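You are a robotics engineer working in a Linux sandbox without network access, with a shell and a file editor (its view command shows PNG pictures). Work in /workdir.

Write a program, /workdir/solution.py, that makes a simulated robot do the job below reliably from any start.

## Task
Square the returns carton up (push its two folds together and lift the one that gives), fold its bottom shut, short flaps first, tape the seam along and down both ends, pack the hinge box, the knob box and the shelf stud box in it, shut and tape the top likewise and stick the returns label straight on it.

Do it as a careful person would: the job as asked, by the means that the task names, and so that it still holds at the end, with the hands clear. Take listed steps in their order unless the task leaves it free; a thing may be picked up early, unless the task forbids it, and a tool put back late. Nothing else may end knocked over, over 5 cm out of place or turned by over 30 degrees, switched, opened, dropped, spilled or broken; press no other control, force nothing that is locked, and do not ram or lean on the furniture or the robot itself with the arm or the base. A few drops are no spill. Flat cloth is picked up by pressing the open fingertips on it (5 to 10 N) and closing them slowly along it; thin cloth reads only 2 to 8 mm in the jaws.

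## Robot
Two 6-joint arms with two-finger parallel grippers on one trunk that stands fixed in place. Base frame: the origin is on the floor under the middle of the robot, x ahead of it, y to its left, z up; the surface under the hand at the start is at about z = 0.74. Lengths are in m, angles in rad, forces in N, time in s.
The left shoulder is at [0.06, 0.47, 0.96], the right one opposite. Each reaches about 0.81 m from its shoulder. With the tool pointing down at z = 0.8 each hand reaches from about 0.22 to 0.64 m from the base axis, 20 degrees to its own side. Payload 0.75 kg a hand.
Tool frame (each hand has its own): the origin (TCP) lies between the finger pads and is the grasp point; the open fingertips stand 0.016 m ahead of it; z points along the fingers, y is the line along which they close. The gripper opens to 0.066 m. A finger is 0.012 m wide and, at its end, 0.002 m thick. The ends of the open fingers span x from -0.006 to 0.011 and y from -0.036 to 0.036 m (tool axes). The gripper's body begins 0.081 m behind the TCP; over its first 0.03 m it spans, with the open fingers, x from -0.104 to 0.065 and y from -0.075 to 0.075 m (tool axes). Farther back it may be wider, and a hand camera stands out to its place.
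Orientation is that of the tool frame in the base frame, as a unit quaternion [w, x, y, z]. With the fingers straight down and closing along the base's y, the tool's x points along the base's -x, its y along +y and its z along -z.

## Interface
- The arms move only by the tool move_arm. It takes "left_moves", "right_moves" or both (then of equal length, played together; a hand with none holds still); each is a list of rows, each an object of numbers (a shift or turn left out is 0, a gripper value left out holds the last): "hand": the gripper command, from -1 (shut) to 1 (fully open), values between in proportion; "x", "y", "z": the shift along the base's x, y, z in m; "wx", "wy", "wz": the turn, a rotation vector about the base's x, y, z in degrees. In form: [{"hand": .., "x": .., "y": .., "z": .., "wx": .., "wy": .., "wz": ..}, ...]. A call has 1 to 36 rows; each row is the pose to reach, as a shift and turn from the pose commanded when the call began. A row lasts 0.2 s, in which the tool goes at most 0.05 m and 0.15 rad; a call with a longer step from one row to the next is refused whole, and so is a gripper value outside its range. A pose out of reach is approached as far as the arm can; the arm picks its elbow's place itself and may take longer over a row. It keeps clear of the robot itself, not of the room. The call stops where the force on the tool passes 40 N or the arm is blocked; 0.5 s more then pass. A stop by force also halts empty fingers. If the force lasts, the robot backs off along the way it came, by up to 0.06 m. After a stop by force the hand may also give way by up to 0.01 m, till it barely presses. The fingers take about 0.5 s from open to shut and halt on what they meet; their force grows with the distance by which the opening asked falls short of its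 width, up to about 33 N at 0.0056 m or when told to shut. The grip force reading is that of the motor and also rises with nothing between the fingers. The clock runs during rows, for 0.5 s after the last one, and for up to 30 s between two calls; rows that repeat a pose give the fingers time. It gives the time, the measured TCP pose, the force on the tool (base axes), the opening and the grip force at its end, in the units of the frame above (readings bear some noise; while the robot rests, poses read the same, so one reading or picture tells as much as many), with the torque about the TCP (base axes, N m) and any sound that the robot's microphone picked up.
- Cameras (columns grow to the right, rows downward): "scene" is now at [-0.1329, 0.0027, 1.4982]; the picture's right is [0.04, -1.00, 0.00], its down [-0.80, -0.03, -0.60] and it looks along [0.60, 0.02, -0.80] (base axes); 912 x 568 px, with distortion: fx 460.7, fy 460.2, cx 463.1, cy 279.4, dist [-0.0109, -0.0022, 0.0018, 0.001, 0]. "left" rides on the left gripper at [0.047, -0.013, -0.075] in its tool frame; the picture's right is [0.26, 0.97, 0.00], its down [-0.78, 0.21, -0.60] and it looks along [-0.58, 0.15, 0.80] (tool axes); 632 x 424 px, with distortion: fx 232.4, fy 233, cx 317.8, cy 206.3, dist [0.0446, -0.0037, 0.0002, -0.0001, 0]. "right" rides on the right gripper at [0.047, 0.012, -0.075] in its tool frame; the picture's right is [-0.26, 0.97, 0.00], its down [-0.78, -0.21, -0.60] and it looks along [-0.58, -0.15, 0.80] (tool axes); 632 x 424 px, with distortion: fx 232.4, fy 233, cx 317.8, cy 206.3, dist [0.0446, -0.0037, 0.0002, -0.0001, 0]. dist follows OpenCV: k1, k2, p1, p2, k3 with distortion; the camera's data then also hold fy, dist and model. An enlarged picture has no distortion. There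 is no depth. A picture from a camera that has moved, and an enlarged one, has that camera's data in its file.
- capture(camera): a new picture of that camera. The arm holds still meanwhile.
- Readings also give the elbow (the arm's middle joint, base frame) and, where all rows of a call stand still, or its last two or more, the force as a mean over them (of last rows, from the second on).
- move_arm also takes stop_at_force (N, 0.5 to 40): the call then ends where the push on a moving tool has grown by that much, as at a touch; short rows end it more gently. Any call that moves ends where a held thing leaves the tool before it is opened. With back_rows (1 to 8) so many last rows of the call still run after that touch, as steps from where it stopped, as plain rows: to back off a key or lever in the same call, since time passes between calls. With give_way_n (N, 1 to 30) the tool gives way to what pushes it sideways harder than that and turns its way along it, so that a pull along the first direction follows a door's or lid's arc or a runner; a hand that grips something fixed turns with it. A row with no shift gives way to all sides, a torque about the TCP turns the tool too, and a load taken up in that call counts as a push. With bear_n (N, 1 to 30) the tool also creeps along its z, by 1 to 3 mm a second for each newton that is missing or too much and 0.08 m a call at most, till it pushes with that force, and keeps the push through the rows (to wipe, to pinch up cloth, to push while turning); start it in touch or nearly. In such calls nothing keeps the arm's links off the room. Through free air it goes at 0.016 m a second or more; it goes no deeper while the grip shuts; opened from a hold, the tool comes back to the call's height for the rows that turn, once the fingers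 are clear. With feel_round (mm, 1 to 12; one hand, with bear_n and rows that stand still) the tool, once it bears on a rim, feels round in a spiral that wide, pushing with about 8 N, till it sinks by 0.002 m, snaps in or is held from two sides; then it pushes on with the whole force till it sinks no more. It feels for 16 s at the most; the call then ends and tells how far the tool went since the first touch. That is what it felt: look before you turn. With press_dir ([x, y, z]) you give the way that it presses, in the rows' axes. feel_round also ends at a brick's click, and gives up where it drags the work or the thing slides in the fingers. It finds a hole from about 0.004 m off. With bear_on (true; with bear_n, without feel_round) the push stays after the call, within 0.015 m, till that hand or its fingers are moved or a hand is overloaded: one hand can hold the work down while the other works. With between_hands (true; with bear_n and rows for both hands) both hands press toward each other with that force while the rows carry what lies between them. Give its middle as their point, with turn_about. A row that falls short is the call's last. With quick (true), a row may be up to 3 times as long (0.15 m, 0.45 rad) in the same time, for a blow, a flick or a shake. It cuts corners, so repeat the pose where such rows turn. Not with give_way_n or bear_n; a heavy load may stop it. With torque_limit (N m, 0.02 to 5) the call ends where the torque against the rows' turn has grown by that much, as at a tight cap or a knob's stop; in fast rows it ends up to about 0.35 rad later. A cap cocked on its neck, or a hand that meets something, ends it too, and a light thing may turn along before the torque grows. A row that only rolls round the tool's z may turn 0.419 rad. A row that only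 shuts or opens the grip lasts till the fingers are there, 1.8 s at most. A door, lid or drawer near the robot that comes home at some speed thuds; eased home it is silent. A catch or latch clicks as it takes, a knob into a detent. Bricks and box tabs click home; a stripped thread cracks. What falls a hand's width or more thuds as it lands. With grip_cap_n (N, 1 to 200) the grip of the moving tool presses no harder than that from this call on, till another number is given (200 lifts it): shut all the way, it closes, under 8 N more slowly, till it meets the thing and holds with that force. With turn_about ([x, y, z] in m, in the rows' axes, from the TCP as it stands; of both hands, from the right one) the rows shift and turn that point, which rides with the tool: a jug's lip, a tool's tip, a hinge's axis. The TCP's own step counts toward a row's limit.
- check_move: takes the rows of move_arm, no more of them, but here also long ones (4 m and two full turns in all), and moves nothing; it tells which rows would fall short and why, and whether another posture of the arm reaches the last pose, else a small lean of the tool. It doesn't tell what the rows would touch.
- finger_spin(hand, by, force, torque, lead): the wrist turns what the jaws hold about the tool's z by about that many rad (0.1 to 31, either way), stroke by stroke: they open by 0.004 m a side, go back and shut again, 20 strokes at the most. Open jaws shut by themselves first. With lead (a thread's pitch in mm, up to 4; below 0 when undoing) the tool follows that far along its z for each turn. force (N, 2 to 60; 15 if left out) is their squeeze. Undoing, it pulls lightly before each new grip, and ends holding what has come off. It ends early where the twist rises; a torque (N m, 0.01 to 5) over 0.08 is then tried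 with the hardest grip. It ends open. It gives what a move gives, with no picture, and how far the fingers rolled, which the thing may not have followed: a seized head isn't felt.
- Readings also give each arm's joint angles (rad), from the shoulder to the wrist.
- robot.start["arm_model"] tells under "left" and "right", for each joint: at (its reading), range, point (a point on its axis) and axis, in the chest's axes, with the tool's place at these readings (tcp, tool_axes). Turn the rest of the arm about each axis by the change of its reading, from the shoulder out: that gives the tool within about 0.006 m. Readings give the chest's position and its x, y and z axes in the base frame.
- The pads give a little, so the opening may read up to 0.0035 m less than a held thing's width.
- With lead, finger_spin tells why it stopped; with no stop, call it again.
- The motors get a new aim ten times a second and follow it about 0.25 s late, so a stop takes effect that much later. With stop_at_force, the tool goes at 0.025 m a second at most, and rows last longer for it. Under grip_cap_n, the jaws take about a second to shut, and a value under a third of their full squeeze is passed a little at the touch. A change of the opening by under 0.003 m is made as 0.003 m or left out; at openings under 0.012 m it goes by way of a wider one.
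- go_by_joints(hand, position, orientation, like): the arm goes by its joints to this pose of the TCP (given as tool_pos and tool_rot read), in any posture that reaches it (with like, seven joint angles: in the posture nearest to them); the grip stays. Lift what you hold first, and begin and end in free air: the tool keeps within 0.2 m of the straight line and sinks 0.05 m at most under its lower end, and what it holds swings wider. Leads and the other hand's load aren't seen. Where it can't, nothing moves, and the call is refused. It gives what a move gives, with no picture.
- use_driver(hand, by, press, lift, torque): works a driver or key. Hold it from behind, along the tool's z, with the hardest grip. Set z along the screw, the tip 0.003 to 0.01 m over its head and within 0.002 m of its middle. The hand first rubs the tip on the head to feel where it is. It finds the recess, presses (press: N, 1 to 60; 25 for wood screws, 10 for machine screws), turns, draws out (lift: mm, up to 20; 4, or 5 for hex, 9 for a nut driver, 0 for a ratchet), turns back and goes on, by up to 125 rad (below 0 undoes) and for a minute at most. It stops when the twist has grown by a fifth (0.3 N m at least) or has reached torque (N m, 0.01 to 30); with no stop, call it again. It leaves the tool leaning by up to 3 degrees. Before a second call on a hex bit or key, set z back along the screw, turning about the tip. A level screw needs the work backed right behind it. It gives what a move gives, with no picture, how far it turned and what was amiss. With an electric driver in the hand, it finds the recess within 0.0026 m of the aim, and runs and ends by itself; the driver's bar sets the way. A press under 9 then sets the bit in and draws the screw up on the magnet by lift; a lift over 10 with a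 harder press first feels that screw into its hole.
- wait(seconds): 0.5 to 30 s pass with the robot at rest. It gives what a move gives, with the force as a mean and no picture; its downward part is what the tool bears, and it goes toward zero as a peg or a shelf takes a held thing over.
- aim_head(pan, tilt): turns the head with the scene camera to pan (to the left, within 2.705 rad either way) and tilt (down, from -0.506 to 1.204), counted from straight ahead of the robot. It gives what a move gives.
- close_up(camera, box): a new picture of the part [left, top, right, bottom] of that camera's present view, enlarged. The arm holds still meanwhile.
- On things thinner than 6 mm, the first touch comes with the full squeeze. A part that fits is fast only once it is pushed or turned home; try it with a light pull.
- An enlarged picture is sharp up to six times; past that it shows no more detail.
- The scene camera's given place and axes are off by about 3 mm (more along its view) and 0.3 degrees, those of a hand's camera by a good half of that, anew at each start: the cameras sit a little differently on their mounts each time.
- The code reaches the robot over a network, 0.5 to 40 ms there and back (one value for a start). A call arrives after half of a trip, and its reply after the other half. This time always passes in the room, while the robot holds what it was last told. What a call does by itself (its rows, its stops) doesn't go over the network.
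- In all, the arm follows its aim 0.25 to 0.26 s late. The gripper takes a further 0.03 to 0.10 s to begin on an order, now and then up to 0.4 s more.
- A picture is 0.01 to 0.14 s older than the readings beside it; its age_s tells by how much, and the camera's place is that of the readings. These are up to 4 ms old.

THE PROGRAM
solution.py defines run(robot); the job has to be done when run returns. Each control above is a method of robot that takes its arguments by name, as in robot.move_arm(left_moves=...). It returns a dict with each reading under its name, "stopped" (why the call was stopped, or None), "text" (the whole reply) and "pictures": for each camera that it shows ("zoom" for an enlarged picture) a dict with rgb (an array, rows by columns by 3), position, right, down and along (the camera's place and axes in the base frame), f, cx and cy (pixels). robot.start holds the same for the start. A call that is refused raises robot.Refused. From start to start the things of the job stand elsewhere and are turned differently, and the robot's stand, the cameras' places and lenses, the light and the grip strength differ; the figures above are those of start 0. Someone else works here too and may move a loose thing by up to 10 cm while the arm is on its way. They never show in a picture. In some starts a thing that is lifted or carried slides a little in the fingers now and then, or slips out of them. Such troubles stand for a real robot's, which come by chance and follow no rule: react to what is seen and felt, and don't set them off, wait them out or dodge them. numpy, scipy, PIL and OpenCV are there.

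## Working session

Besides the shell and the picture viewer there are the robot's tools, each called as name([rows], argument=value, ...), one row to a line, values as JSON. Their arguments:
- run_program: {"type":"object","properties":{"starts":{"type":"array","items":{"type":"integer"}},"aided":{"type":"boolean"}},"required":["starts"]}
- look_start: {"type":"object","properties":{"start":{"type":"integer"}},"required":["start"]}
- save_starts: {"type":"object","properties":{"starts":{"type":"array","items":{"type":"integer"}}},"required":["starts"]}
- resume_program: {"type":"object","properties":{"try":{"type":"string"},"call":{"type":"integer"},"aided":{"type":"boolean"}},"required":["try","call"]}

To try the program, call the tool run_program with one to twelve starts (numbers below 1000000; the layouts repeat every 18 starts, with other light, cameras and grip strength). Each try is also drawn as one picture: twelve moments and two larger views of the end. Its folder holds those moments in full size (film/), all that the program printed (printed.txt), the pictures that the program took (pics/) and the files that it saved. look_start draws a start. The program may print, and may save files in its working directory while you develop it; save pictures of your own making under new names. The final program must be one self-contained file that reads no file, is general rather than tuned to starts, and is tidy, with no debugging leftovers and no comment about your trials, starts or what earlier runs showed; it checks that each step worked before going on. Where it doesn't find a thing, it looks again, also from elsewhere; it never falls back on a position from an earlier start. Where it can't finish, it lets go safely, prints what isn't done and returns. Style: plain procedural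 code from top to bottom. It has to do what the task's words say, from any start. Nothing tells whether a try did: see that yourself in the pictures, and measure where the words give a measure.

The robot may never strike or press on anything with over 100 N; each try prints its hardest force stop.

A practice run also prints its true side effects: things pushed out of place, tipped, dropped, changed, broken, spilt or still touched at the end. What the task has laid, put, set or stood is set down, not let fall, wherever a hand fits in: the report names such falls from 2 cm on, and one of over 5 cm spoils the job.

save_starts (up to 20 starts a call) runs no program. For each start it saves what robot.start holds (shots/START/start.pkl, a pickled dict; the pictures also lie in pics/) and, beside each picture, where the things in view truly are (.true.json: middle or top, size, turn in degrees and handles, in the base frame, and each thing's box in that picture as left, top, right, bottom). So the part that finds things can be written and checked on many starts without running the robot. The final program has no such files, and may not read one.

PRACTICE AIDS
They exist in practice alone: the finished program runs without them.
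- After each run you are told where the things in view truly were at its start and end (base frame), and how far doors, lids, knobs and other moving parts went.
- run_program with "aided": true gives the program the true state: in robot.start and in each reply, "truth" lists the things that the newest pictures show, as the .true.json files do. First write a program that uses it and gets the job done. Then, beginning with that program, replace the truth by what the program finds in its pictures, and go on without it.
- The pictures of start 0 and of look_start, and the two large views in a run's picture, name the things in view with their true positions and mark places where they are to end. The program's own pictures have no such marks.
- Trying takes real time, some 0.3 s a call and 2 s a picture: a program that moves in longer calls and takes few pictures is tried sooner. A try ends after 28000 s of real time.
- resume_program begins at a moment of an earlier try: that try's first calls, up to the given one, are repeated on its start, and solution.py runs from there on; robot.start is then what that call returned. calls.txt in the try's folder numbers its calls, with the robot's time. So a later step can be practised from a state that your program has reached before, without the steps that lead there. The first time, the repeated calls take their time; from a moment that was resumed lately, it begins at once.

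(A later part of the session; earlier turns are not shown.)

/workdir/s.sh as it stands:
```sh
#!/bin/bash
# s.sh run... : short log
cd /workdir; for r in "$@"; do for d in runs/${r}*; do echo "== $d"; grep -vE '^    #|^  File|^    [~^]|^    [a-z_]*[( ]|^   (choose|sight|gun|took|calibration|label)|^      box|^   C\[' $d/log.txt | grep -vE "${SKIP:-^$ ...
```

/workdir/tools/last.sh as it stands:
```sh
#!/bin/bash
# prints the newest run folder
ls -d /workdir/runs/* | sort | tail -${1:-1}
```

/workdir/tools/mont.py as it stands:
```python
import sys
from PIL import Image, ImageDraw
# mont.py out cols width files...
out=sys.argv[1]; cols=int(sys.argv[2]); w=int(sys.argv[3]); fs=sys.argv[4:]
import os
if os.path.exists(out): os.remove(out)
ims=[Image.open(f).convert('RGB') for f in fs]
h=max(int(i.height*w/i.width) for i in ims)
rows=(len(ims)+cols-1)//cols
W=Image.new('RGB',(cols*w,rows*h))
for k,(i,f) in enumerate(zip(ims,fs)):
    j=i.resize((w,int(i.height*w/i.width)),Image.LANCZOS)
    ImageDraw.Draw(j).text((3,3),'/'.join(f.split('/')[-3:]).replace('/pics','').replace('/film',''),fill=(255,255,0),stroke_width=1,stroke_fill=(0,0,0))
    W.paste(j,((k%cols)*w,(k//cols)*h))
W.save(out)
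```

```bash
cd /workdir && cat src/h_tape.py src/i_tape.py; cat dev/harness.py
```

```text
# ---------------------------------------------------------------- the tape

def gun_way(gun):
    """The way of rolling this gun upright that suits the right arm."""
    ways = [rolling_up(gun, swerve) for swerve in (-30, -45, -15, -60, 0)]
    return ways[easiest('right', ways, obstacles('gun'))[1]]


def carry_gun(poses, **options):
    require(move(right=poses, **options) and opening('right') > 0.01, 'the tape gun has slipped or caught')


def grip_gun(gun, pose):
    """Grips the handle of the lying gun in a pose, once the hand's camera has shown that the gun is still there."""
    travel(right=gripping(shifted(pose, Z * 0.07), 0.6))
    found = find_gun(look('right'))
    require(not found or same_lie(found, gun, 0.02, 9), 'the tape gun has been moved')
    move(right=shifted(gripping(pose, 0.6), Z * 0.032), speed=0.1)
    settle(['right'])
    move(right=gripping(pose, 0.6), speed=0.05)
    require(not S['stopped'] and lag('right')[2] > -0.018, 'a finger has landed on the tape gun')
    settle(['right'])
    grip(['right'], -1)
    require(0.011 < opening('right') < 0.024, 'the fingers have missed the handle of the tape gun')
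    del S['blocks']['gun']


def same_lie(a, b, shift, turned):
    """Whether the gun lies on the same side in both places, and no more than this shifted and turned."""
    return a[3] == b[3] and np.hypot(a[0] - b[0], a[1] - b[1]) < shift and abs(wrap(a[2] - b[2])) < turned


def hang_gun(goal):
    """Lifts the gun by the end of its handle, so that it swings down, and lays it at goal, on either side."""
    gun = see_gun()
    ways = [hanging(gun, (goal[0], goal[1], goal[2] + askew, goal[3]), side, lean)
            for askew in (0, 16, -16) for lean in (0, 20, -20) for side in (1, -1)]
    room, best = easiest('right', ways, obstacles('gun'))
    require(room > -0.005, 'the tape gun lies out of reach')
    way = ways[best]
    grip_gun(gun, way[0])
    S['busy']['right'] = 'hanging gun'
    carry_gun(way[1:3], speed=0.1)
    S['load']['right'] = (drum(-Z * 0.17, 0.07, 0.26) @ way[2][1])
    travel(right=way[3])
    for pose in way[4:]:
        carry_gun(pose, speed=0.07)
        require(lag('right')[2] > -0.02, 'the tape gun does not lie down')
    grip(['right'], 0.6)
    S['busy']['right'], S['load']['right'] = None, ()
    nudge(['right'], Z * 0.08)
    stand_clear(['right'])
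    return see_gun()


def fetch_gun():
    """Brings the gun back to its place after a fall. Where somebody else has moved it, that is its place."""
    before, gun = S['tape gun'], see_gun()
    if 'gun home' not in S or not S['gun astray'] and not same_lie(before, gun, 0.02, 9):
        S['gun home'] = gun
    for _ in range(3):
        if not same_lie(gun, S['gun home'], 0.03, 24):
            S['gun astray'] = True
            gun = hang_gun(S['gun home'])
    require(gun[3] == S['gun home'][3], 'the tape gun does not turn over')
    S['gun astray'] = False
    return gun


def take_gun():
    gun, S['gun in hand'] = fetch_gun(), GUN_AS_TAKEN
    way = gun_way(gun)
    grip_gun(gun, way[0])
    S['busy']['right'], S['load']['right'], S['gun astray'] = 'tape gun', gun_load(), True
    carry_gun(way[1:], spin=24)


def put_gun_back():
    S['gun in hand'] = GUN_AS_TAKEN
    way = gun_way(S['gun home'])
    travel(right=way[-1])
    carry_gun([shifted(pose, Z * 0.002) for pose in way[-2::-1]], speed=0.08, spin=24)
    grip(['right'], 0.4)
    S['busy']['right'], S['load']['right'] = None, ()
    nudge(['right'], Z * 0.08)
    stand_clear(['right'])
    fetch_gun()


def roller_point():
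    p, R, _ = measured('right')
    return p + R @ roller_in_hand()


def twist():
    """The torque that the roller's load puts on the grip: above zero on the lid, below zero on the far wall."""
    return S['reading']['right_ft_torque'] @ heading(S['carton'][1] + 90)


def sight_gun(touching=False):
    """Measures from the head how far aside the gun hangs in the hand; with the roller on the lid, also where it is."""
    p, R, _ = measured('right')
    offset, in_hand = gun_in_hand()
    picture, n = look_close(p + R @ offset, 0.36), heading(S['carton'][1] + 90)
    found = find_hanging_gun(picture, p + R @ offset, R @ in_hand)
    require(found, 'the tape gun is not in the hand')
    seen, hangs = found
    level = lid(S['carton'][0])[2] + 0.012 if touching else roller_point()[2]
    shift = on_level(picture, project(picture, seen), level) - roller_point()
    roller = roller_point() + n * (shift @ n) + Z * shift[2]
    S['gun in hand'] = R.T @ (roller - hangs @ ROLLER - p), R.T @ hangs
    S['load']['right'] = gun_load()


def land_roller():
    """Presses the roller on the far half of the seam, and learns from that where it really is."""
    travel(right=taping(*S['carton'], 0.07, 0.055))
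    sight_gun()
    carry_gun(taping(*S['carton'], 0.07, 0.035), speed=0.1)
    settle(['right'])
    for _ in range(18):
        if twist() > ROLLING_TWIST - 0.07:
            return sight_gun(touching=True)
        carry_gun(aim('right', -Z * np.clip(0.02 * (ROLLING_TWIST - twist()), 0.003, 0.006)), speed=0.05)
    raise RuntimeError('the roller has not met the lid')


def tape_top(first, last):
    """Rolls along the seam out to first and back to last, with an even push, and steers the roller as it goes."""
    O, yaw = S['carton']
    u, n = heading(yaw), heading(yaw + 90)
    land_roller()
    landed = lag('right')
    for along, way in ((first, 1), (last, -1)):
        for _ in range(16):
            miss, given = lid(O) + u * along - roller_point(), lag('right') - landed
            lacking = min(0.015 * (ROLLING_TWIST - twist()), 0.012 + given[2], 0.004)
            if miss @ u * way < 0.004 or miss[2] > (-0.004 if way > 0 else 0.004) or abs(given @ u) > 0.025:
                break
            carry_gun(aim('right', -Z * lacking + n * 0.6 * (miss @ n) + u * np.clip(miss @ u, -0.012, 0.012)), speed=0.05)
    carry_gun(aim('right', Z * 0.075 - (lag('right') - landed) * FLAT), speed=0.1)


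def tape_wall():
    """Backs the carton with the left hand, presses the roller on the far wall and rolls it down.

    The gun leans so that its weight adds to the push, which a weak grip alone could not bear. The arm gives
    most across its own length, so the push is aimed that way lest the roller drift aside.
    """
    O, yaw = S['carton']
    u, n = heading(yaw), heading(yaw + 90)
    land_roller()
    carry_gun([taping(O, yaw, *spot) for spot in ((0.07, 0.045), (0.146, 0.04, WALL_TILT))], speed=0.1)
    if S['busy']['left']:
        nudge(['left'], Z * 0.05)
        S['busy']['left'] = None
    travel(left=backing(O, yaw, 0.02))
    move(backing(O, yaw, -0.002), taping(O, yaw, 0.146, -0.006, WALL_TILT), speed=0.08)
    settle(['right'])
    soft = heading(bearing(roller_point() - shoulder('right')) + 90)
    push = -(soft * (soft @ u) + 0.2 * u) / ((soft @ u) ** 2 + 0.2)
    sinking, gripped, wanted = False, opening('right'), twist() - WALL_TWIST
    for _ in range(40):
        miss = lid(O) - Z * 0.006 - roller_point()
        if opening('right') - gripped > (0.0028 if sinking else 0.0015) or miss @ u > -0.07:
            wanted = max(wanted, twist())
        lacking = twist() - wanted
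        sinking = sinking or lacking < 0.05
        if miss[2] > 0.038:
            break
        step = push * np.clip(0.02 * lacking, -0.002, 0.005) if sinking or lacking < 0.75 else -u * 0.005
        carry_gun(aim('right', step + n * 0.4 * (miss @ n) + Z * (-0.005 if sinking else 0.5 * miss[2])), speed=0.05)
    S['trim']['right'] = Z * GUN_SAG, S['trim']['right'][1]
    carry_gun([taping(O, yaw, *spot) for spot in ((0.15, -0.04, WALL_TILT), (0.15, 0.05, WALL_TILT), (0.08, 0.08, 95))], speed=0.1)
    move(left=[backing(O, yaw, 0.015), shifted(backing(O, yaw, 0.015), Z * 0.06)], speed=0.1)


def tape_gaps():
    """Looks at the seam: the places along its top that lack tape, and whether the near wall has its tape."""
    O, yaw = see_standing()
    return find_tape(look_close(lid(O), 0.26), O, yaw)


def tape_half(wall):
    """Tapes the gaps in the far half of the seam, while the left hand holds the carton, and if asked the far wall."""
    gaps = [along for along in tape_gaps()[0] if along > 0]
    if S['busy']['left']:
        nudge(['left'], -Z * max(0.018 + lag('left')[2], 0), speed=0.05)
    elif gaps:
        hold_carton()
    take_gun()
    for beyond in (0.006, 0.01, 0.014):
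        if gaps:
            tape_top(max(gaps) + beyond, min(gaps) - beyond)
            O, yaw = S['carton']
            carry_gun(shifted(taping(O, yaw, 0.1, 0.07), -heading(yaw + 90) * 0.08))
            gaps = [along for along in tape_gaps()[0] if along > 0]
    require(len(gaps) < 3, 'the tape does not take')
    if wall:
        see_standing()
        tape_wall()
    put_gun_back()


def hold_carton():
    approach(left=holding_seam(*see_standing(), 0.025))
    require(press(['left'], 0.018), 'the left hand has missed the carton')
    S['busy']['left'] = 'seam'


def tape_seam():
    """Tapes the far half, turns the carton end for end and goes on so, until both ends have been seen taped."""
    far_wall, far_gaps = False, True
    for _ in range(8):
        if far_gaps or not far_wall:
            persist(tape_half, not far_wall, hands=['right'])
            let_go(['left'])
        stand_clear()
        gaps, near_wall = tape_gaps()
        if far_wall and near_wall and not gaps:
            return
        arrange(to_tape(S['carton'][0][2]), SEAM_YAWS, 180)
        far_wall, far_gaps = near_wall, any(along < 0 for along in gaps)
    raise RuntimeError('the tape has gaps')


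# ---- development harness ----
import pickle as _pk, base64 as _b64, zlib as _zl, time as _tm, traceback as _tb
np.set_printoptions(precision=3, suppress=True, linewidth=200)
T = {}; _LOG = {}; _PICS = []; V = {'n': _BASE, 'verbose': 0, 'keep': 0}
class _Spy:
    def __init__(s, robot): s._r = robot; s.start = robot.start; s.Refused = robot.Refused
    def __getattr__(s, name):
        f = getattr(s._r, name)
        def g(**kw):
            r = f(**kw); V['n'] += 1; V['last'] = r
            if 'truth' in r:
                T.clear(); T.update({t['name']: t for t in r['truth']}); old = V.setdefault('all', {})
                for k, t in T.items():
                    if k in old and 'centre' in t and ('box' in k or 'gun' in k or 'feeder' in k or k == 'returns carton') and 'left_tool_pos' in r:
                        d = vec(*t['centre']) - old[k]['centre']; near = min(np.linalg.norm(vec(*r[h + '_tool_pos']) - old[k]['centre']) for h in HANDS)
                        if np.linalg.norm(d) > 0.012 and abs(d[2]) < 0.004 and not any(S.get('busy', {}).values()) and (k != 'returns carton' or near > 0.2) and V.get('seen', {}).get(k, 0) > V['n'] - 8 and not ('box' in k and V.get('packed')):
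                            print('   MOVED #%d' % V['n'], k, np.round(d * 1000), '%.0f' % wrap(t['yaw'] - old[k]['yaw']), 'hand %.2f' % near)
                    V.setdefault('seen', {})[k] = V['n']
                old.update(T)
            if name in ('capture', 'close_up') and V['keep']:
                _PICS.append((V['n'], {k: (cv2.imencode('.jpg', v, [1, 97])[1] if k == 'rgb' else v) for k, v in list(r['pictures'].values())[0].items()}, dict(T), {k: v for k, v in S.items() if k in ('carton', 'flaps', 'scene wood', 'left wood', 'right wood', 'gun in hand', 'eye offsets', 'joint offsets', 'command', 'trim', 'near edge', 'left edge')}, {k: v for k, v in S['reading'].items() if k not in ('pictures', 'truth')}))
            if r.get('sound') and 'none' not in str(r['sound']).lower(): print('   SOUND #%d' % V['n'], r['sound'])
            if name == 'move_arm':
                if r['stopped']: print('   STOP #%d' % V['n'], r['stopped'])
                for line in r['text'].split('\n'):
                    if 'short by' in line: print('   SHORT #%d' % V['n'], line[:260])
                if V['verbose']: S['reading'] = r; V['show'] = 1
            return r
        return g
def hands(tag=''):
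    r = S['reading']; s = '   %s #%d' % (tag, V['n'])
    for h in HANDS: s += ' %s%s lag%s F%s o%.0f' % (h[0], measured(h)[0], np.round(lag(h) * 1000).astype(int), np.round(r[h + '_contact_force']).astype(int), opening(h) * 1000)
    print(s)
def true_carton():
    c = T.get('returns carton'); w = [(k, T['returns carton %s wall' % k]) for k in ('left', 'right', 'back') if 'returns carton %s wall' % k in T]
    if not c or not w: return None
    th = 180 - w[0][1]['now'] if w[0][0] == 'back' else w[0][1]['now']
    u = heading(c['yaw']); t = unit(-vec(*w[0][1]['axis'])); u = unit(u - t * (u @ t)); n = np.cross(u, t)
    return vec(*c['centre']) + 0.00175 * n + 0.075 * (cos(th) * u + sin(th) * n), bearing(u), t, th
def cs():
    c = true_carton()
    s = 'O%s y%.1f t%s th%.1f ' % (c[0], c[1], np.round(c[2], 1), c[3]) if c else ' '.join('w%.1f' % f['now'] for k, f in T.items() if 'left wall' in k) + ' '
    for k, f in sorted(T.items()):
        if 'flap' in k and abs(f['now']) > 3: s += '%s=%.0f ' % (''.join(w[0] for w in k.split()[2:4]), f['now'])
    return s
def brief():
    c = true_carton(); O, yaw = S['carton']
    return ('C%s %.0f' % (np.round((c[0] - O) @ turn(Z, yaw) * 1000).astype(int), wrap(c[1] - yaw, 180)) if c else '') + cs().split(']')[-1]
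def mark(tag=''):
    d = {k: v for k, v in S.items() if k != 'robot' and not k.endswith(' view')}
    d['reading'] = {k: v for k, v in S['reading'].items() if k not in ('pictures', 'truth')}
    if 'scene view' in S: d['scene view'] = {k: (v.shape if k == 'rgb' else v) for k, v in S['scene view'].items() if k == 'rgb' or np.size(v) < 10}
    _LOG[V['n']] = _pk.dumps(d); print('MARK %d %s t=%.0f real=%.0f %s' % (V['n'], tag, S['reading']['t'], _tm.time() - V['t0'], cs()))
def _after(name, report):
    if name not in globals(): return
    f = globals()[name]
    def g(*a, **k):
        r = f(*a, **k)
        try: report(r, *a, **k)
        except Exception as e: print('   (monitor %s: %r)' % (name, e))
        return r
    g.__name__ = name; globals()[name] = g
def _err(name, c, yaw, off=0):
    t = T.get(name)
    return '%s %.0f' % (c[:2], yaw) + (' err %s %.1f' % (np.round((c[:2] - t['centre'][:2]) * 1000), wrap(yaw - t['yaw'] - off, 180)) if t else ' no truth')
def _carton_report(r, *a, **k):
    c = true_carton(); O, yaw = S['carton']
    print('   carton #%d %s %.1f %s m%.2f' % (V['n'], O[:2], yaw, np.round(r), V.get('match', 0)), 'err %s %.1f' % (np.round((O - c[0])[:2] * 1000), wrap(yaw - c[1], 180)) if c else '', cs().split(']')[-1])
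def _move_report(r, *a, **k):
    if V.pop('show', 0): hands(brief() if V['verbose'] > 1 else '')
    for h in HANDS:
        q = S['reading'][h + '_joint angles']
        if (q[5] < -0.05) != V.get('back' + h, False): V['back' + h] = q[5] < -0.05; print('   wrist', h, 'bent back' if q[5] < -0.05 else 'usual', '#%d' % V['n'])
_after('move', _move_report)
_after('find_carton', lambda r, *a, **k: V.update(match=r[1]))
_after('see_carton', _carton_report)
_after('see_box', lambda r, name: print('   %s #%d' % (name, V['n']), _err(name, *r)))
_after('see_label', lambda r: print('   label', _err('returns label', *r, 90)))
_after('see_gun', lambda r: print('   gun', _err('blue tape gun', vec(*r[:2]), r[2]), r[3]))
_after('choose', lambda r, needs, *a: V.get('quiet') or print('   choose', needs.__qualname__.split('.')[0], r[0][:2], r[1], '%.0f' % (r[2] * 1000)))
_after('take_box', lambda r, hand, name, way, lean: (hands('took %s %.0f %d' % (name, bearing(way), lean)), name in T and print('      box-tip', np.round(measured(hand)[1].T @ (T[name]['centre'] - measured(hand)[0] - measured(hand)[1] @ TIP) * 1000), T[name]['tilt'])))
_after('find_tape', lambda r, *a: print('   tape #%d' % V['n'], ''.join('.' if any(abs(g - a) < 0.001 for g in r[0]) else '#' for a in np.linspace(-0.099, 0.099, 10)), 'near wall', r[1]))
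def _gun_report(r, *a, **k):
    o, ih = gun_in_hand(); d = np.degrees(turn_between(np.diag([-1.0, 1, -1]), ih)); print('   sight #%d roller' % V['n'], np.round((roller_in_hand() - vec(-0.1855, -0.033, -0.007)) * 1000), 'turn', np.round(d))
_after('sight_gun', _gun_report)
def roller(tag=''):
    O, yaw = S['carton']; B = turn(Z, yaw); print('   %s #%d roller %s lag %s F%s o%.0f' % (tag, V['n'], np.round((roller_point() - lid(O)) @ B * 1000), np.round(lag('right') @ B * 1000), np.round(S['reading']['right_contact_force'] @ B), opening('right') * 1000))
def true_gun():
    from scipy.optimize import least_squares
    g = T['blue tape gun']; c = vec(*g['centre']); d = c - g['handles'][0]; R0 = measured('right')[1] @ gun_in_hand()[1]
    def f(v):
        R = Rotation.from_rotvec(v).as_matrix() @ R0
        return np.r_[(R @ vec(0.093, 0.0175, 0) - d) / 0.0007, (np.degrees(np.arccos(R[2, 2])) - g['tilt']) / 0.4, wrap(bearing(R[:, 0]) - g['yaw']) / 0.4 * np.hypot(R[0, 0], R[1, 0]), v * 8]
    R = Rotation.from_rotvec(least_squares(f, vec(.01, .01, .01)).x).as_matrix() @ R0
    return c + R @ ROLLER, R
def truly(tag=''):
    c = true_carton(); s = ''
    if c and 'blue tape gun' in T:
        B = turn(Z, wrap(c[1], 180)); P, R = true_gun(); s = 'TRUE %s t%.0f sw%.0f' % (np.round((P - lid(c[0])) @ B * 1000), np.degrees(np.arctan2(-R[2, 0], (R[:, 0] @ B)[0])), np.degrees(np.arcsin((R[:, 0] @ B)[1]))) + ' C%s %.0f' % (np.round((c[0] - S['carton'][0]) @ B * 1000)[:2], wrap(c[1] - S['carton'][1], 180))
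    O, yaw = S['carton']; B = turn(Z, yaw)
    print('   %s #%d %s lag%s F%s M%.2f o%.1f %s' % (tag, V['n'], np.round((roller_point() - lid(O)) @ B * 1000).astype(int), np.round(lag('right') @ B * 1000).astype(int), np.round(S['reading']['right_contact_force'] @ B).astype(int), S['reading']['right_ft_torque'] @ B[:, 1], opening('right') * 1000, s))
_after('carry_gun', lambda r, *a, **k: V.get('roll') and truly())

_after('tape_wall', lambda r: print('   wall done'))
_after('fold_short', lambda r: V.update(packed=1))
def _label_report(r, *a):
    t = T.get('returns label'); print('   held label #%d' % V['n'], r and (r[0], round(r[1], 1)), t and (vec(*t['centre']), t['yaw'] + 90, t.get('tilt')))
_after('find_held_label', _label_report)
_after('calibrate', lambda r: print('   calibration eye', np.round(S['eye offsets'][:3] * 1000), np.round(np.degrees(S['eye offsets'][3:]), 1), *[np.round(np.degrees(S['joint offsets'][h]), 1) for h in HANDS]))
def _gunfind_report(r, pic):
    if pic['f'] < 300 and pic['rgb'].shape[0] == 424: print('   gun by hand', r and _err('blue tape gun', vec(*r[:2]), r[2]))
_after('find_gun', _gunfind_report)
_after('flap_raised', lambda r, *a: print('   raised flap', r, cs().split(']')[-1]))
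_plan = plan_work
def plan_work(): V['quiet'] = 1; _plan(); V['quiet'] = 0
for _n in _TRACE.split(): _after(_n, lambda r, *a, _n=_n, **k: mark(_n))
def blank(): call('close_up', camera='scene', box=[0, 0, 64, 40])
def peek(size=0.4, point=None): look_close(S['carton'][0] + Z * 0.03 if point is None else point, size)
_run = run
def run(robot):
    import sys
    spy = _Spy(robot); V['t0'] = _tm.time(); out = sys.stdout; sys.stdout = open('log.txt', 'w', buffering=1)
    try:
        if not _STATE and not _PLAN: V['keep'] = V['roll'] = 1; return _run(spy)
        if _STATE:
            r = robot.start; key = np.r_[r['left_tool_pos'], r['right_tool_pos'], r['t'] / 1000]
            V['n'], key0, state = min(_STATE, key=lambda s: np.linalg.norm(key - s[1])); V['base'] = V['n']
            if np.linalg.norm(key - key0) > 0.006: print('   REPLAY DIFFERS', np.round(key - key0, 3))
            S.update(_pk.loads(_zl.decompress(_b64.b64decode(state)))); S['robot'] = spy
            if 'wood' in S: S['scene wood'] = S.pop('wood')
            S['scene view']['rgb'] = np.zeros(S['scene view']['rgb'], np.uint8)
        else: start_up(spy)
        exec(_PLAN, globals())
    except Exception: print(''.join(_tb.format_exc().splitlines(True)[-9:])); hands('at error'); mark('error')
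    finally:
        _pk.dump(_LOG, open('states.pkl', 'wb'))
        if _PICS: _pk.dump(_PICS, open('pics.pkl', 'wb'))
        sys.stdout.close(); sys.stdout = out; lines = open('log.txt').read().split('\n')
        print('\n'.join(l[:150] for l in lines if l.startswith(('Try', 'Stop', 'The', '   STOP', '   MOVED', '   REPLAY')) or 'Error' in l)[-700:])
        blank()
def gunpose(*a, **k):
    g = T.get('blue tape gun'); g and print('      gun', g['centre'], g['yaw'], g['tilt'])
_approach = approach
def approach(*a, **k):
    before = true_carton()
    try: return _approach(*a, **k)
    except RuntimeError:
        c = true_carton(); print('   approach #%d: truly' % V['n'], before and before[:2], '->', c and c[:2], 'seen', S['carton'], 'm%.2f' % V.get('match', 0)); raise
_after('stroke', lambda r, *a: print('   stroke ->', S['carton'][0][:2], round(S['carton'][1])))
```

```bash
cd /workdir && cat src/b_vision.py
```

```text
# -------------------------------------------------------------- the things

BOXES = {'hinge box': ('green', 0.1, 0.052, 0.038), 'knob box': ('yellow', 0.08, 0.045, 0.038),
         'shelf stud box': ('red', 0.065, 0.042, 0.028)}
# Where each goes in the carton, along its seam and over its floor, so that the short flaps can swing past them.
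PACKING = (('hinge box', 0.028, 0), ('knob box', -0.034, 0), ('shelf stud box', 0.003, 0.038))
LABEL_LONG, LABEL_WIDE, LABEL_HEIGHT = 0.114, 0.076, TABLE + 0.075

# The carton: half its outer length and width, its flaps, and the height of its middle either way up.
HALF_LONG, HALF_WIDE, FLAP = 0.1135, 0.0785, 0.075
BOTTOM_UP, UPRIGHT = TABLE + 0.126, TABLE + 0.052

# The tape gun in its own axes: toward the nose, toward the top of the roll, along the roll's axle.
ROLLER, ROLL, GUN_GRIP = vec(0.1415, -0.0505, 0), vec(0.036, 0.0085, 0), vec(-0.046, -0.0175, 0)
GUN_END, GUN_HALF, GUN_SAG = vec(-0.13, -0.0175, 0), 0.029, 0.015
GUN_AS_TAKEN = vec(-0.046, 0.0175, -0.011), np.diag([-1.0, 1, -1])
ROLLING_TWIST, WALL_TWIST, WALL_TILT = 0.44, 0.92, 76
NOSE = ROLLER + vec(0, -0.01, -GUN_HALF)


def cuboid(centre, R, size):
    return centre + (vec(*np.ndindex(2, 2, 2)) - 0.5) * size @ R.T


def drum(centre, radius, length):
    return np.array([centre + heading(a) * radius + Z * length * s for a in range(0, 360, 24) for s in (-0.5, 0.5)])


def gun_parts():
    roll = drum(ROLL, 0.054, 0.05)
    return {'roll': roll, 'roller': drum(ROLLER, 0.012, 2 * GUN_HALF), 'tape': np.vstack([roll, drum(ROLLER, 0.012, 0.05)]),
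            'hub': drum(ROLL, 0.037, 0), 'handle': cuboid(vec(-0.0915, -0.0175, 0), np.eye(3), vec(0.123, 0.018, 0.034))}


def panels(middle, u, e, t, flaps, far_flaps):
    """Walls and flaps of the carton: its long walls run along u, its short ones along e and its tube along t.

    The flaps at the end that t points to, and those at the other, are bent inward by these angles,
    in the order: long at -e, long at +e, short at -u, short at +u.
    """
    walls = [(-e * HALF_WIDE, u * HALF_LONG), (e * HALF_WIDE, u * HALF_LONG),
             (-u * HALF_LONG, e * HALF_WIDE), (u * HALF_LONG, e * HALF_WIDE)]
    parts = []
    for i, (out, along) in enumerate(walls):
        inward = unit(along * (out @ along) / (along @ along) - out)
        parts.append([middle + out + along * a + t * b for a in (-1, 1) for b in (-0.05, 0.05)])
        for end, angle in ((t, flaps[i]), (-t, far_flaps[i])):
            reach = (end * cos(angle) + inward * sin(angle)) * FLAP
            parts.append([middle + out + end * 0.05 + along * a + reach * b for a in (-0.97, 0.97) for b in (0, 1)])
    return np.array(parts)


def lying_panels(x, y, yaw, skew):
    """The carton on its front wall, with (x, y) under its middle."""
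    u = heading(yaw)
    e = u * cos(skew) + Z * sin(skew)
    return panels(vec(x, y, TABLE + 0.004 + 0.075 * e[2]), u, e, heading(yaw + 90), [0] * 4, [0] * 4)


def standing_panels(z, x, y, yaw, skew, *flaps):
    return panels(vec(x, y, z), heading(yaw), heading(yaw + skew), Z, flaps, [0 if z == BOTTOM_UP else 90] * 4)


# ------------------------------------------------------------------ seeing

def project(picture, points):
    d = np.asarray(points) - picture['position']
    depth = np.maximum(d @ picture['along'], 0.01)
    x, y = d @ picture['right'] / depth, d @ picture['down'] / depth
    if 'dist' in picture:
        r2 = np.minimum(x * x + y * y, 4)
        bulge = 1 + picture['dist'][0] * r2 + picture['dist'][1] * r2 * r2
        x, y = x * bulge, y * bulge
    return np.stack([picture['cx'] + picture['f'] * x, picture['cy'] + picture['f'] * y], -1)


def on_level(picture, pixel, z):
    """Where a pixel's ray meets the height z, lens distortion aside."""
    ray = (picture['along'] + picture['right'] * (pixel[0] - picture['cx']) / picture['f']
           + picture['down'] * (pixel[1] - picture['cy']) / picture['f'])
    return picture['position'] + ray * (z - picture['position'][2]) / min(ray[2], -0.01)


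def sample(picture, layer, points):
    where = project(picture, points).astype(np.float32)
    return cv2.remap(layer.astype(np.float32), where[..., 0], where[..., 1], cv2.INTER_LINEAR)


def log_colour(picture):
    return np.log(cv2.GaussianBlur(picture['rgb'].astype(np.float32), (0, 0), 0.9) + 4)


def wood_colour(picture, points):
    """The middling colour of the brighter half of these points of the table."""
    seen = sample(picture, log_colour(picture), points).reshape(-1, 3)
    seen = seen[(seen[:, 0] > seen[:, 2]) & (seen.min(1) > 2)]
    if len(seen) < 50:
        raise RuntimeError('the table is not in view')
    return np.median(seen[seen.mean(1) >= np.median(seen.mean(1))], axis=0)


def sort_colours(picture, wood):
    """Adds masks of the colours, judged against the table's wood so that the light does not matter."""
    r, g, b = np.moveaxis(log_colour(picture) - wood, -1, 0)
    red, yellow = r - g, g - b
    picture.update(
        green=(red < -0.3) & (yellow > -0.2), yellow=(yellow > 0.35) & (yellow - 2.6 * red > 0.1),
        red=(red > 0.36) & (yellow < 0.3), blue=(red < -0.3) & (yellow < -0.42),
        orange=(red > 0.17) & (yellow > 0.27) & (yellow - 2.6 * red < 0.1),
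        card=(red > 0.05) & (red < 0.42) & (yellow > -0.03), wood=(np.abs(red) <= 0.05) & (np.abs(yellow) < 0.11),
        white=(yellow < -0.11) & (red > -0.3) & (g > -0.25), dark=(yellow < -0.1) & (red > -0.3) & (g < -0.55))
    return picture


def view_axes(picture):
    return np.column_stack([picture[key] for key in ('right', 'down', 'along')])


def shifted_view(picture, position, R):
    return dict(picture, position=position, right=R[:, 0], down=R[:, 1], along=R[:, 2])


def true_view(picture, camera):
    """The picture with its camera where that truly is."""
    position, R = vec(*picture['position']), view_axes(picture)
    if camera == 'scene':
        return shifted_view(picture, position + R @ S['eye offsets'][:3], R @ Rotation.from_rotvec(S['eye offsets'][3:]).as_matrix())
    (read, as_if, _), (at, has, _) = as_read(camera), measured(camera)
    return shifted_view(picture, at + has @ as_if.T @ (position - read), has @ as_if.T @ R)


def look(camera='scene'):
    """A picture with its colours sorted. A camera's first one has to show the table, to learn the wood's colour."""
    S[camera + ' view'] = picture = true_view(call('capture', camera=camera)['pictures'][camera], camera)
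    if camera + ' wood' not in S:
        middle, half = (vec(0.47, -0.11, 0), (0.13, 0.49)) if camera == 'scene' else (measured(camera)[0], (0.15, 0.15))
        grid = np.stack(np.meshgrid(*[np.arange(-h, h, 0.005) for h in half], 0), -1)[:, :, 0]
        S[camera + ' wood'] = wood_colour(picture, at_height(middle, TABLE) + grid)
    return sort_colours(picture, S[camera + ' wood'])


def look_close(point, size):
    """An enlarged view from the head of a region that is about size high."""
    view = S['scene view']
    height, width = view['rgb'].shape[:2]
    half = min(view['f'] * size / 2 / ((point - view['position']) @ view['along']), height / 2 - 1)
    half = vec(half * width / height, half)
    centre = np.clip(project(view, point), half, vec(width, height) - half)
    reply = call('close_up', camera='scene', box=np.r_[centre - half, centre + half].astype(int).tolist())
    picture = true_view(reply['pictures']['zoom'], 'scene')
    picture.update(rgb=cv2.resize(picture['rgb'], None, fx=0.5, fy=0.5, interpolation=cv2.INTER_AREA),
                   f=picture['f'] / 2, cx=picture['cx'] / 2 - 0.25, cy=picture['cy'] / 2 - 0.25)
    return sort_colours(picture, S['scene wood'])


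def morph(mask, operation, size):
    return cv2.morphologyEx(mask.astype(np.uint8), operation, np.ones((size, size), np.uint8)) > 0


def patches(mask, most=4):
    """The largest connected parts of a mask."""
    count, labels, stats, _ = cv2.connectedComponentsWithStats(mask.astype(np.uint8))
    return [labels == i + 1 for i in np.argsort(-stats[1:, cv2.CC_STAT_AREA])[:most]
            if stats[i + 1, cv2.CC_STAT_AREA] >= 30]


def hull(mask):
    outline = cv2.convexHull(cv2.findNonZero(mask.astype(np.uint8)))
    return cv2.fillConvexPoly(np.zeros(mask.shape, np.uint8), outline, 1) > 0


def middle_of(mask):
    return np.argwhere(mask).mean(0)[::-1]


def find_fingertip(picture, pose, side):
    """The pixel at which an open finger's dark tip shows, near where the pose puts it; None if it doesn't stand out."""
    p, R = pose[0], pose[1] * vec(1, side, 1)
    pixel, mm = project(picture, p + R @ FINGERTIP), picture['f'] / ((p - picture['position']) @ picture['along']) / 1000
    dark = np.clip((S['scene wood'][0] - log_colour(picture)[..., 0] - 0.5) / 0.55, 0, 1).astype(np.float32)
    finger, size, slack = draw(picture, [p + FINGER_END @ R.T]) > 0, int(12 * mm), int(25 * mm)
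    column, row = pixel.astype(int)
    if not (0 <= row < dark.shape[0] and 0 <= column < dark.shape[1]):
        return None
    near = np.linalg.norm(np.indices(dark.shape).T - (row, column), axis=-1).T < 11 * mm
    inside, around = finger & near, morph(finger, cv2.MORPH_DILATE, int(5 * mm) | 1) & ~finger & near
    cut = lambda layer, half: np.pad(layer.astype(np.float32), half)[row:row + 2 * half, column:column + 2 * half]
    contrast = cv2.matchTemplate(cut(dark, size + slack), cut(inside / inside.sum() - around / around.sum(), size), cv2.TM_CCORR)
    _, best, _, place = cv2.minMaxLoc(contrast)
    return pixel + place - slack if best > 0.62 else None


def draw(picture, parts):
    """The silhouette of convex parts, each given by its corners."""
    canvas = np.zeros(picture['rgb'].shape[:2], np.uint8)
    for corners in (project(picture, parts) * 16).astype(np.int32):
        cv2.fillConvexPoly(canvas, cv2.convexHull(corners), 1, cv2.LINE_8, 4)
    return canvas


def fit(picture, layers, guesses, steps, stiffness=0.0):
    """Fits shapes to masks. A layer is (mask, pixels that tell nothing, parts as a function of the values).

    Gives the best values and how well shapes and masks then overlap, from 0 to 1. A value that strays by its
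    step from the first guess costs its stiffness, as a share of the masks' area.
    """
    weights = [np.where(mask, 1, np.where(hidden, 0, -1)).astype(np.float32) for mask, hidden, _ in layers]
    area = max(sum(mask.sum() for mask, _, _ in layers), 1)
    steps, first = vec(*steps), vec(*guesses[0])

    def cost(values):
        cover = 0
        for weight, (_, _, parts) in zip(weights, layers):
            canvas = draw(picture, parts(*values))
            x, y, w, h = cv2.boundingRect(canvas)
            cover += np.sum(weight[y:y + h, x:x + w] * canvas[y:y + h, x:x + w])
        return np.sum(stiffness * ((values - first) / steps) ** 2) - cover / area

    values = min((vec(*guess) for guess in guesses), key=cost)
    for scale in (1, -0.5, 0.25):
        simplex = np.vstack([values, values + np.diag(steps * scale)])
        values = minimize(cost, values, method='Nelder-Mead',
                          options=dict(initial_simplex=simplex, maxfev=40 * len(values), fatol=2e-4, xatol=1e3)).x
    drawn = [draw(picture, parts(*values)) > 0 for _, _, parts in layers]
    both = sum((shape & mask).sum() for shape, (mask, _, _) in zip(drawn, layers))
    either = sum((np.where(hidden, False, shape) | mask).sum() for shape, (mask, hidden, _) in zip(drawn, layers))
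    return values, both / max(either, 1)


def on_table(point):
    return S['near edge'] - 0.04 < point[0] < 0.9 and -0.95 < point[1] < S['left edge'] + 0.02


def find_cuboid(picture, candidates, hidden, size, z):
    """Middle and yaw of the level cuboid that fits one of the masks; None if none fits."""
    parts = lambda x, y, yaw: [cuboid(vec(x, y, z), turn(Z, yaw), size)]
    for mask in map(hull, candidates):
        x, y, _ = on_level(picture, middle_of(mask), z)
        if on_table((x, y)) and 0.45 < mask.sum() / max(draw(picture, parts(x, y, 45)).sum(), 1) < 1.6:
            values, match = fit(picture, [(mask, hidden, parts)],
                                [(x, y, yaw) for yaw in range(-90, 90, 12)], (0.005, 0.005, 8))
            if match > 0.7:
                return vec(values[0], values[1], z), wrap(values[2], 180)


def box_masks(picture, name):
    """Patches of a box's colour, joined across the white panels on it."""
    gap = int(picture['f'] * 0.012 / (picture['position'][2] - TABLE)) | 1
    return patches(morph(picture[BOXES[name][0]], cv2.MORPH_CLOSE, gap), 8)


def find_box(picture, name):
    size = vec(*BOXES[name][1:])
    return find_cuboid(picture, box_masks(picture, name), picture['dark'], size, TABLE + size[2] / 2)


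def label_masks(picture):
    """White patches that dark surrounds."""
    around = morph(picture['dark'], cv2.MORPH_DILATE, 7)
    return [mask for mask in patches(morph(picture['white'], cv2.MORPH_OPEN, 4), 16)
            if np.mean(around[morph(hull(mask), cv2.MORPH_GRADIENT, 3)]) > 0.6]


def find_label(picture):
    """The label on its feeder: its middle, and the heading from its free end to the other."""
    return find_cuboid(picture, label_masks(picture), False, vec(LABEL_LONG, LABEL_WIDE, 0), LABEL_HEIGHT)


def find_held_label(picture, pinch, yaw):
    """The label that sticks out from the fingers at pinch: the middle of its pinched end, and its heading."""
    def parts(x, y, yaw, droop):
        along = heading(yaw) * cos(droop) - Z * sin(droop)
        return [[vec(x, y, pinch[2]) + along * a * LABEL_LONG + heading(yaw + 90) * b * LABEL_WIDE
                 for a in (0, 1) for b in (-0.5, 0.5)]]

    near = draw(picture, parts(*pinch[:2], yaw, 25)) > 0
    paper = [mask for mask in patches(morph(picture['white'], cv2.MORPH_OPEN, 3), 8) if near[mask].mean() > 0.3]
    if paper:
        values, match = fit(picture, [(hull(np.any(paper, axis=0)), picture['dark'], parts)],
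                            [(*pinch[:2], yaw, 25)], (0.006, 0.006, 5, 8), vec(0.001, 0, 0, 0.001))
        return match > 0.7 and (vec(*values[:2], pinch[2]), values[2])


def lying_gun(x, y, yaw, face):
    """Middle and axes of the gun on the table; face is 1 with the roll to the left of the handle, else -1."""
    return vec(x, y, TABLE + GUN_HALF), turn(Z, yaw) @ np.diag([1, face, face])


def find_gun(picture):
    """The lying tape gun as (x, y, yaw, face), from its blue handle and its hub or, where the plate hides that, its tape."""
    parts, spots = gun_parts(), {}
    for colour in ('blue', 'orange'):
        found = [(mask, on_level(picture, middle_of(mask), TABLE + 0.04))
                 for mask in patches(morph(picture[colour], cv2.MORPH_OPEN, 3), 8)]
        spots[colour] = [(mask, spot) for mask, spot in found if on_table(spot + X * 0.05)][:4]
    for face, colour, head, lift, hidden in ((1, 'blue', 'hub', 0.054, False), (-1, 'orange', 'tape', 0.025, ~picture['wood'])):
        def placed(part, lift):
            return lambda x, y, yaw: [vec(x, y, TABLE + lift) + parts[part] @ lying_gun(x, y, yaw, face)[1].T]

        best = 0.66 + 0.04 * face, None
        for (mask, front), (handle, back) in ((a, b) for a in spots[colour] for b in spots['blue']):
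            if 0.08 < np.linalg.norm(front - back) < 0.2:
                yaws = bearing(front - back) - face * vec(11.5, 0, -10)
                values, match = fit(picture, [(hull(mask), hidden, placed(head, lift)),
                                              (hull(handle), picture['dark'], placed('handle', 0.025 + 0.004 * face))],
                                    [(*(back + heading(yaw + 11 * face) * 0.093)[:2], yaw) for yaw in yaws], (0.005, 0.005, 3))
                best = max(best, (match, (*values, face)), key=lambda found: found[0])
        if best[1]:
            return best[1]


def find_hanging_gun(picture, middle, R):
    """Where the roller of the gun in the hand is, and the gun's axes as it has swung; None if it is not there."""
    def pose(slip, aside, swing, tilt):
        swung = R @ turn(Y, swing) @ turn(Z, tilt)
        return middle + R @ (GUN_GRIP + X * slip + Z * aside) - swung @ GUN_GRIP, swung

    placed = lambda part: lambda *values: [pose(*values)[0] + part @ pose(*values)[1].T]
    layers = []
    for colour, part in (('blue', gun_parts()['handle']), ('orange', gun_parts()['tape'])):
        near = morph(draw(picture, placed(part)(0, 0, 0, 0)), cv2.MORPH_DILATE, 15)
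        found = [mask for mask in patches(morph(picture[colour], cv2.MORPH_OPEN, 3), 8) if near[mask].mean() > 0.3]
        if not found:
            return None
        layers.append((np.any(found, axis=0), picture['dark'], placed(part)))
    values, match = fit(picture, layers, [(0, 0, swing, 0) for swing in (0, -20, -10, 10, 20)], (0.01, 0.005, 4, 3),
                        vec(0.005, 0, 0, 0.004))
    middle, swung = pose(*values)
    return (middle + swung @ ROLLER, R @ turn(Y, values[2])) if match > 0.5 else None


def find_tape(picture, O, yaw):
    """The places along the seam that are seen to be bare, and whether tape runs down the near wall."""
    u, n = heading(yaw), heading(yaw + 90)

    def bare(point, run):
        points = np.array([[point + run * a + n * b for a in (-0.004, 0, 0.004)] for b in np.linspace(-0.018, 0.018, 10)])
        tape, card = (sample(picture, mask, points).sum() for mask in (picture['orange'], picture['card'] & ~picture['orange']))
        return card > max(tape, 4)

    gaps = [along for along in np.linspace(-0.099, 0.099, 10) if bare(lid(O) + u * along, u)]
    return gaps, not any(bare(lid(O) - u * HALF_LONG - Z * down, Z) for down in (0.016, 0.037))


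def find_table(picture):
    """The table's near and left edges, the leaflet on it as blocks, and the leaflet's brown drawings as shapes."""
    xs, ys = np.arange(0.2, 1.1, 0.005), np.arange(-0.95, 0.8, 0.005)
    grid = np.stack(np.meshgrid(xs, ys, TABLE, indexing='ij'), -1)[:, :, 0]
    wood = patches(morph(sample(picture, picture['wood'] | picture['card'], grid) > 0.5, cv2.MORPH_OPEN, 5), 1)
    if not wood:
        return None
    rows, columns = wood[0].any(1), wood[0].any(0)
    near = np.median(xs[wood[0].argmax(0)][columns])
    left = np.median(ys[::-1][wood[0][:, ::-1].argmax(1)][rows])
    paper = (sample(picture, picture['white'], grid) > 0.5) & morph(hull(wood[0]), cv2.MORPH_ERODE, 5)
    blocks, drawings = [], np.zeros((0, 4, 3))
    for sheet in patches(morph(paper, cv2.MORPH_CLOSE, 3), 1):
        sheet = hull(sheet)
        across = np.flatnonzero(sheet.any(0))
        if len(across) > 50:
            inner = across[len(across) // 4:-len(across) // 4]
            slope, x0 = np.polyfit(ys[inner], xs[sheet.argmax(0)[inner]], 1)
            foot = ys[across][xs[sheet.argmax(0)[across]] < x0 + slope * ys[across] + 0.03]
            yaw = -np.degrees(np.arctan(slope))
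            middle = vec(x0 + slope * foot.mean(), foot.mean(), 0)
            blocks = [block(middle + heading(yaw) * (0.1 + back), yaw, 0.2, np.ptp(foot) + 0.02, TABLE + top)
                      for back, top in ((0, 0.06), (0.02, 0.13), (0.045, 0.2), (0.07, 0.27))]
            drawings = (grid[sheet & (sample(picture, picture['card'], grid) > 0.5)][:, None]
                        + 0.006 * vec((1, 1, 0), (1, -1, 0), (-1, 1, 0), (-1, -1, 0)))
    return near, left, blocks, drawings


def find_carton(picture, parts, guess, steps, stiffness=0.0):
    """Fits the carton to the card in view; the first values are x, y and yaw."""
    drawings = draw(picture, S['drawings']) > 0
    card = patches(morph(picture['card'] & ~drawings, cv2.MORPH_OPEN, 3), 6)
    near = morph(draw(picture, parts(*guess)), cv2.MORPH_DILATE, 9)
    card = [mask for i, mask in enumerate(card) if i == 0 or near[mask].mean() > 0.7]
    if not card:
        return vec(*guess), 0
    card = np.any(card, axis=0)
    shift = on_level(picture, middle_of(card), 0.83) - on_level(picture, middle_of(near), 0.83) if near.any() else 0 * X
    guesses = [guess] + [(guess[0] + shift[0] * k, guess[1] + shift[1] * k, guess[2] + yaw, *guess[3:])
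                         for yaw in sorted(range(-75, 91, 15), key=abs) for k in (0.5, 1)]
    beside = picture['wood'] | picture['white'] & ~hull(card)
    return fit(picture, [(card, ~beside, parts)], guesses, steps, stiffness)
```

```bash
cd /workdir && N=40 W=160 SKIP='^ *$|roller|^ +#' ./s.sh 114_start0 | tail -32; ls runs/114_start0; sed -n '575,592p' runs/114_start0/calls.txt | cut -c1-260
```

```text
 tape #503 ########## near wall True
 c #504 [0.363 -0.073] -19.6 [] m0.98 
 stroke -> [0.38 -0.07] 3
 c #517 [0.379 -0.063] 2.3 [] m0.98 err [-2 -2] -0.7 th89.7 bb=90 fb=90 lb=92 rb=91 
 stroke -> [0.38 -0.07] 93
 c #531 [0.374 -0.071] 76.2 [] m0.98 err [0 -3] 0.2 th89.7 bb=90 fb=90 lb=92 rb=91 
 stroke -> [0.38 -0.07] 93
 c #545 [0.382 -0.067] 87.1 [] m0.98 err [-1 -2] 0.1 th89.8 bb=90 fb=90 lb=92 rb=91 
 stroke -> [0.37 -0.07] 160
 c #559 [0.364 -0.066] 158.5 [] m0.98 err [-2 -3] 0.5 th89.7 bb=90 fb=90 lb=92 rb=91 
MARK 559 arrange t=693 O[0.366 -0.063 0.866] y-22.0 th89.7 bb=90 fb=90 lb=92 rb=91 
 c #561 [0.364 -0.066] -21.6 [] m0.98 
 tape #562 ########## near wall True
MARK 562 tape_seam t=698 
 c #563 [0.364 -0.066] -21.6 [] m0.98 
 stroke -> [0.37 -0.07] 0
 c #577 [0.367 -0.063] -1.6 [] m0.98 err [-1 -2] -0.6 th89.7 bb=90 fb=90 lb=92 rb=91 
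MARK 577 arrange t=714 O[0.369 -0.061 0.866] y-1.0 th89.7 bb=90 fb=90 lb=92 rb=91 
 STOP #584 stopped in row 13 (right hand): the force on the tool passed its limit at 40 N (the readings are from after the stop); the commanded pose is now the 
Trying again, because the carton has caught on something
 c #591 [0.338 -0.057] -3.7 [] m0.97 
 stroke -> [0.37 -0.06] 0
 c #606 [0.373 -0.054] 0.4 [] m0.96 err [-2 -1] 0.4 th89.6 bb=90 fb=90 lb=90 
MARK 606 arrange t=766 O[0.374 -0.053 0.792] y-180.0 th89.6 bb=90 fb=90 lb=90 
 STOP #613 stopped in row 10 (right hand): the force on the tool passed its limit at 62 N (the readings are from after the stop); the commanded pose is now the 
Trying again, because the carton has caught on something
 c #620 [0.383 -0.058] 13.1 [] m0.97 
 stroke -> [0.38 -0.06] 0
 c #635 [0.378 -0.061] -0.1 [] m0.95 err [-3 -1] 0.9 th89.6 bb=90 bt=4 lb=90 
MARK 635 arrange t=816 O[0.381 -0.06 0.792] y179.0 th89.6 bb=90 bt=4 lb=90 
 STOP #641 stopped in row 13 (left hand): the force on the tool passed its limit at 55 N (the readings are from after the stop); the commanded pose is now the m
Stopped, because the carton has caught on something Not done: packing the boxes, folding its top shut, taping its top, labelling it.
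calls.txt
film
film.png
log.txt
pics
pics.pkl
printed.txt
solution.py
states.pkl
575 712.7 s move_arm
576 714.2 s move_arm
577 714.3 s close_up
578 721.3 s move_arm
579 722.0 s move_arm
580 722.8 s move_arm
581 722.8 s close_up
582 724.6 s move_arm
583 732.4 s move_arm
584 735.5 s move_arm
585 737.5 s wait
586 739.2 s move_arm
587 740.8 s move_arm
588 742.9 s move_arm
589 744.9 s move_arm
590 749.1 s move_arm
591 750.6 s close_up
592 755.5 s move_arm
```

```bash
cd /workdir && cat runs/118_start0/log.txt | cut -c1-220 | head -50; cat dev/ld.py; cat p.sh
```

```text
   choose to_pack [ 0.35 -0.06] 10 15
    #579 l[0.367 0.061 0.866] lag[ 4 -7 17] F[ 0  1 -1] o0 r[ 0.365 -0.189  0.864] lag[ 2  3 10] F[ 0  0 -1] o66
    #580 l[0.368 0.059 0.87 ] lag[ 5 -6 21] F[ 0  1 -2] o0 r[ 0.363 -0.187  0.865] lag[ 2  3 13] F[ 1 -1 -3] o66
    #582 l[0.385 0.032 0.873] lag[-14 -24  18] F[-1 16  1] o0 r[ 0.376 -0.159  0.869] lag[-9 19  9] F[ -4 -15   4] o66
    #583 l[0.389 0.034 0.926] lag[-18 -26  36] F[ 0 13 -4] o0 r[ 0.378 -0.154  0.929] lag[-10  14  16] F[  0 -12  -2] o66
1 O[ 0.387 -0.056  0.922] y-3.1 t[-0.  -0.1 -1. ] th89.7 bb=90 fb=90 lb=92 rb=91  [0.37 0.48 0.   2.2  1.97 1.35 0.44]
    #584 l[0.392 0.034 0.932] lag[-25 -25  30] F[ 3 11 -3] o0 r[ 0.377 -0.154  0.931] lag[-12  15  15] F[  2 -12  -2] o66
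4 O[ 0.384 -0.056  0.922] y6.1 t[ 0.7 -0.2 -0.7] th89.7 bb=90 fb=90 lb=92 rb=91  [ 0.37  0.47  0.    2.2   1.98  1.35 -0.34]
    #585 l[0.393 0.034 0.939] lag[-31 -24  23] F[ 6  9 -1] o0 r[ 0.372 -0.153  0.931] lag[-11  15  16] F[  1 -11  -4] o66
7 O[ 0.372 -0.127  0.858] y80.2 t[ 1.  -0.2 -0. ] th89.7 bb=90 fb=90 lb=91 rb=90  [ 0.38  0.46  0.    2.22  1.98  1.34 -1.13]
    #586 l[0.387 0.034 0.94 ] lag[-29 -24  22] F[ 6  9 -1] o0 r[ 0.369 -0.154  0.932] lag[-14  16  17] F[  3 -10  -4] o66
10 O[ 0.373 -0.055  0.935] y176.8 t[ 0.7 -0.1  0.7] th89.7 bb=90 fb=90 lb=90 rb=90  [ 0.38  0.45  0.    2.24  2.    1.34 -1.93]
    #587 l[0.384 0.034 0.939] lag[-29 -24  22] F[ 4  9 -1] o0 r[ 0.367 -0.154  0.933] lag[-15  17  16] F[  2 -12  -3] o66
12 O[ 0.37  -0.055  0.933] y175.8 t[ 0.3 -0.   1. ] th89.7 bb=90 fb=90 lb=90 rb=90  [ 0.38  0.44  0.    2.25  2.01  1.34 -2.46]
    #588 l[0.381 0.035 0.938] lag[-28 -24  24] F[ 4  9 -1] o0 r[ 0.365 -0.154  0.934] lag[-15  17  15] F[  1 -11  -3] o66
13 O[ 0.368 -0.055  0.931] y175.9 t[0. 0. 1.] th89.7 bb=90 fb=90 lb=90 rb=90  [ 0.39  0.44  0.    2.25  2.01  1.34 -2.72]
    #590 l[0.373 0.036 0.822] lag[-20 -25  15] F[ 0 11  2] o0 r[ 0.357 -0.152  0.82 ] lag[-7 17 10] F[ -2 -11   2] o66
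14 O[ 0.36  -0.053  0.792] y176.0 t[-0. -0.  1.] th89.7 bb=90 fb=90 lb=90  [ 0.45  0.55  0.    2.22  1.92  0.95 -2.74]
    #592 l[0.369 0.036 0.801] lag[-16 -25  16] F[-2 13  3] o0 r[ 0.355 -0.151  0.801] lag[-5 17 10] F[ -2 -11   1] o66
15 O[ 0.36  -0.053  0.792] y176.0 t[-0. -0.  1.] th89.7 bb=90 fb=90 lb=90  [ 0.47  0.59  0.    2.21  1.93  0.92 -2.77]
import pickle,sys,re,glob
exec(''.join(open(f).read() for f in sorted(glob.glob('/workdir/src/*.py'))))
np.set_printoptions(precision=3,suppress=True,linewidth=190)
def load(run):
    """[(call, picture as the program saw it, truth, state, reading)]"""
    out=[]
    for n,pic,T,s,r in pickle.load(open(glob.glob('/workdir/runs/'+run+'*')[0]+'/pics.pkl','rb')):
        out.append((n,pic,T,s,r))
    return out
def ready(item):
    n,pic,T,s,r=item; S.update({'eye offsets':np.zeros(6),'joint offsets':{h:np.zeros(6) for h in HANDS}}); S.update(s); S['reading']=r
    p=dict(pic,rgb=cv2.imdecode(pic['rgb'],1)); cam='scene'
    if p['rgb'].shape[0]==424 and p['f']<300: cam=min(HANDS,key=lambda h:np.linalg.norm(vec(*r[h+'_tool_pos'])-p['position']))
    p=true_view(p,cam)
    if 'dist' not in p: p.update(rgb=cv2.resize(p['rgb'],None,fx=.5,fy=.5,interpolation=cv2.INTER_AREA),f=p['f']/2,cx=p['cx']/2-.25,cy=p['cy']/2-.25)
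    w=s.get(cam+' wood')
    if w is None: w=wood_colour(p,at_height(measured(cam)[0],TABLE)+np.stack(np.meshgrid(*[np.arange(-.15,.15,0.005)]*2,0),-1)[:,:,0])
    return sort_colours(p,w)
def pic(run,n): 
    it=[i for i in load(run) if i[0]==n][0]; return ready(it),it[2]
#!/bin/bash
# p.sh cols width [first last] [rundir] : montage of the program's pictures of the newest run
cd /workdir; d=${5:-$(tools/last.sh)}
f=$(ls $d/pics/*.png | grep -v '/000_' | grep -E "${PAT:-.}" | sed -n "${3:-1},${4:-99}p")
python3 tools/mont.py m.png $1 $2 $f
```

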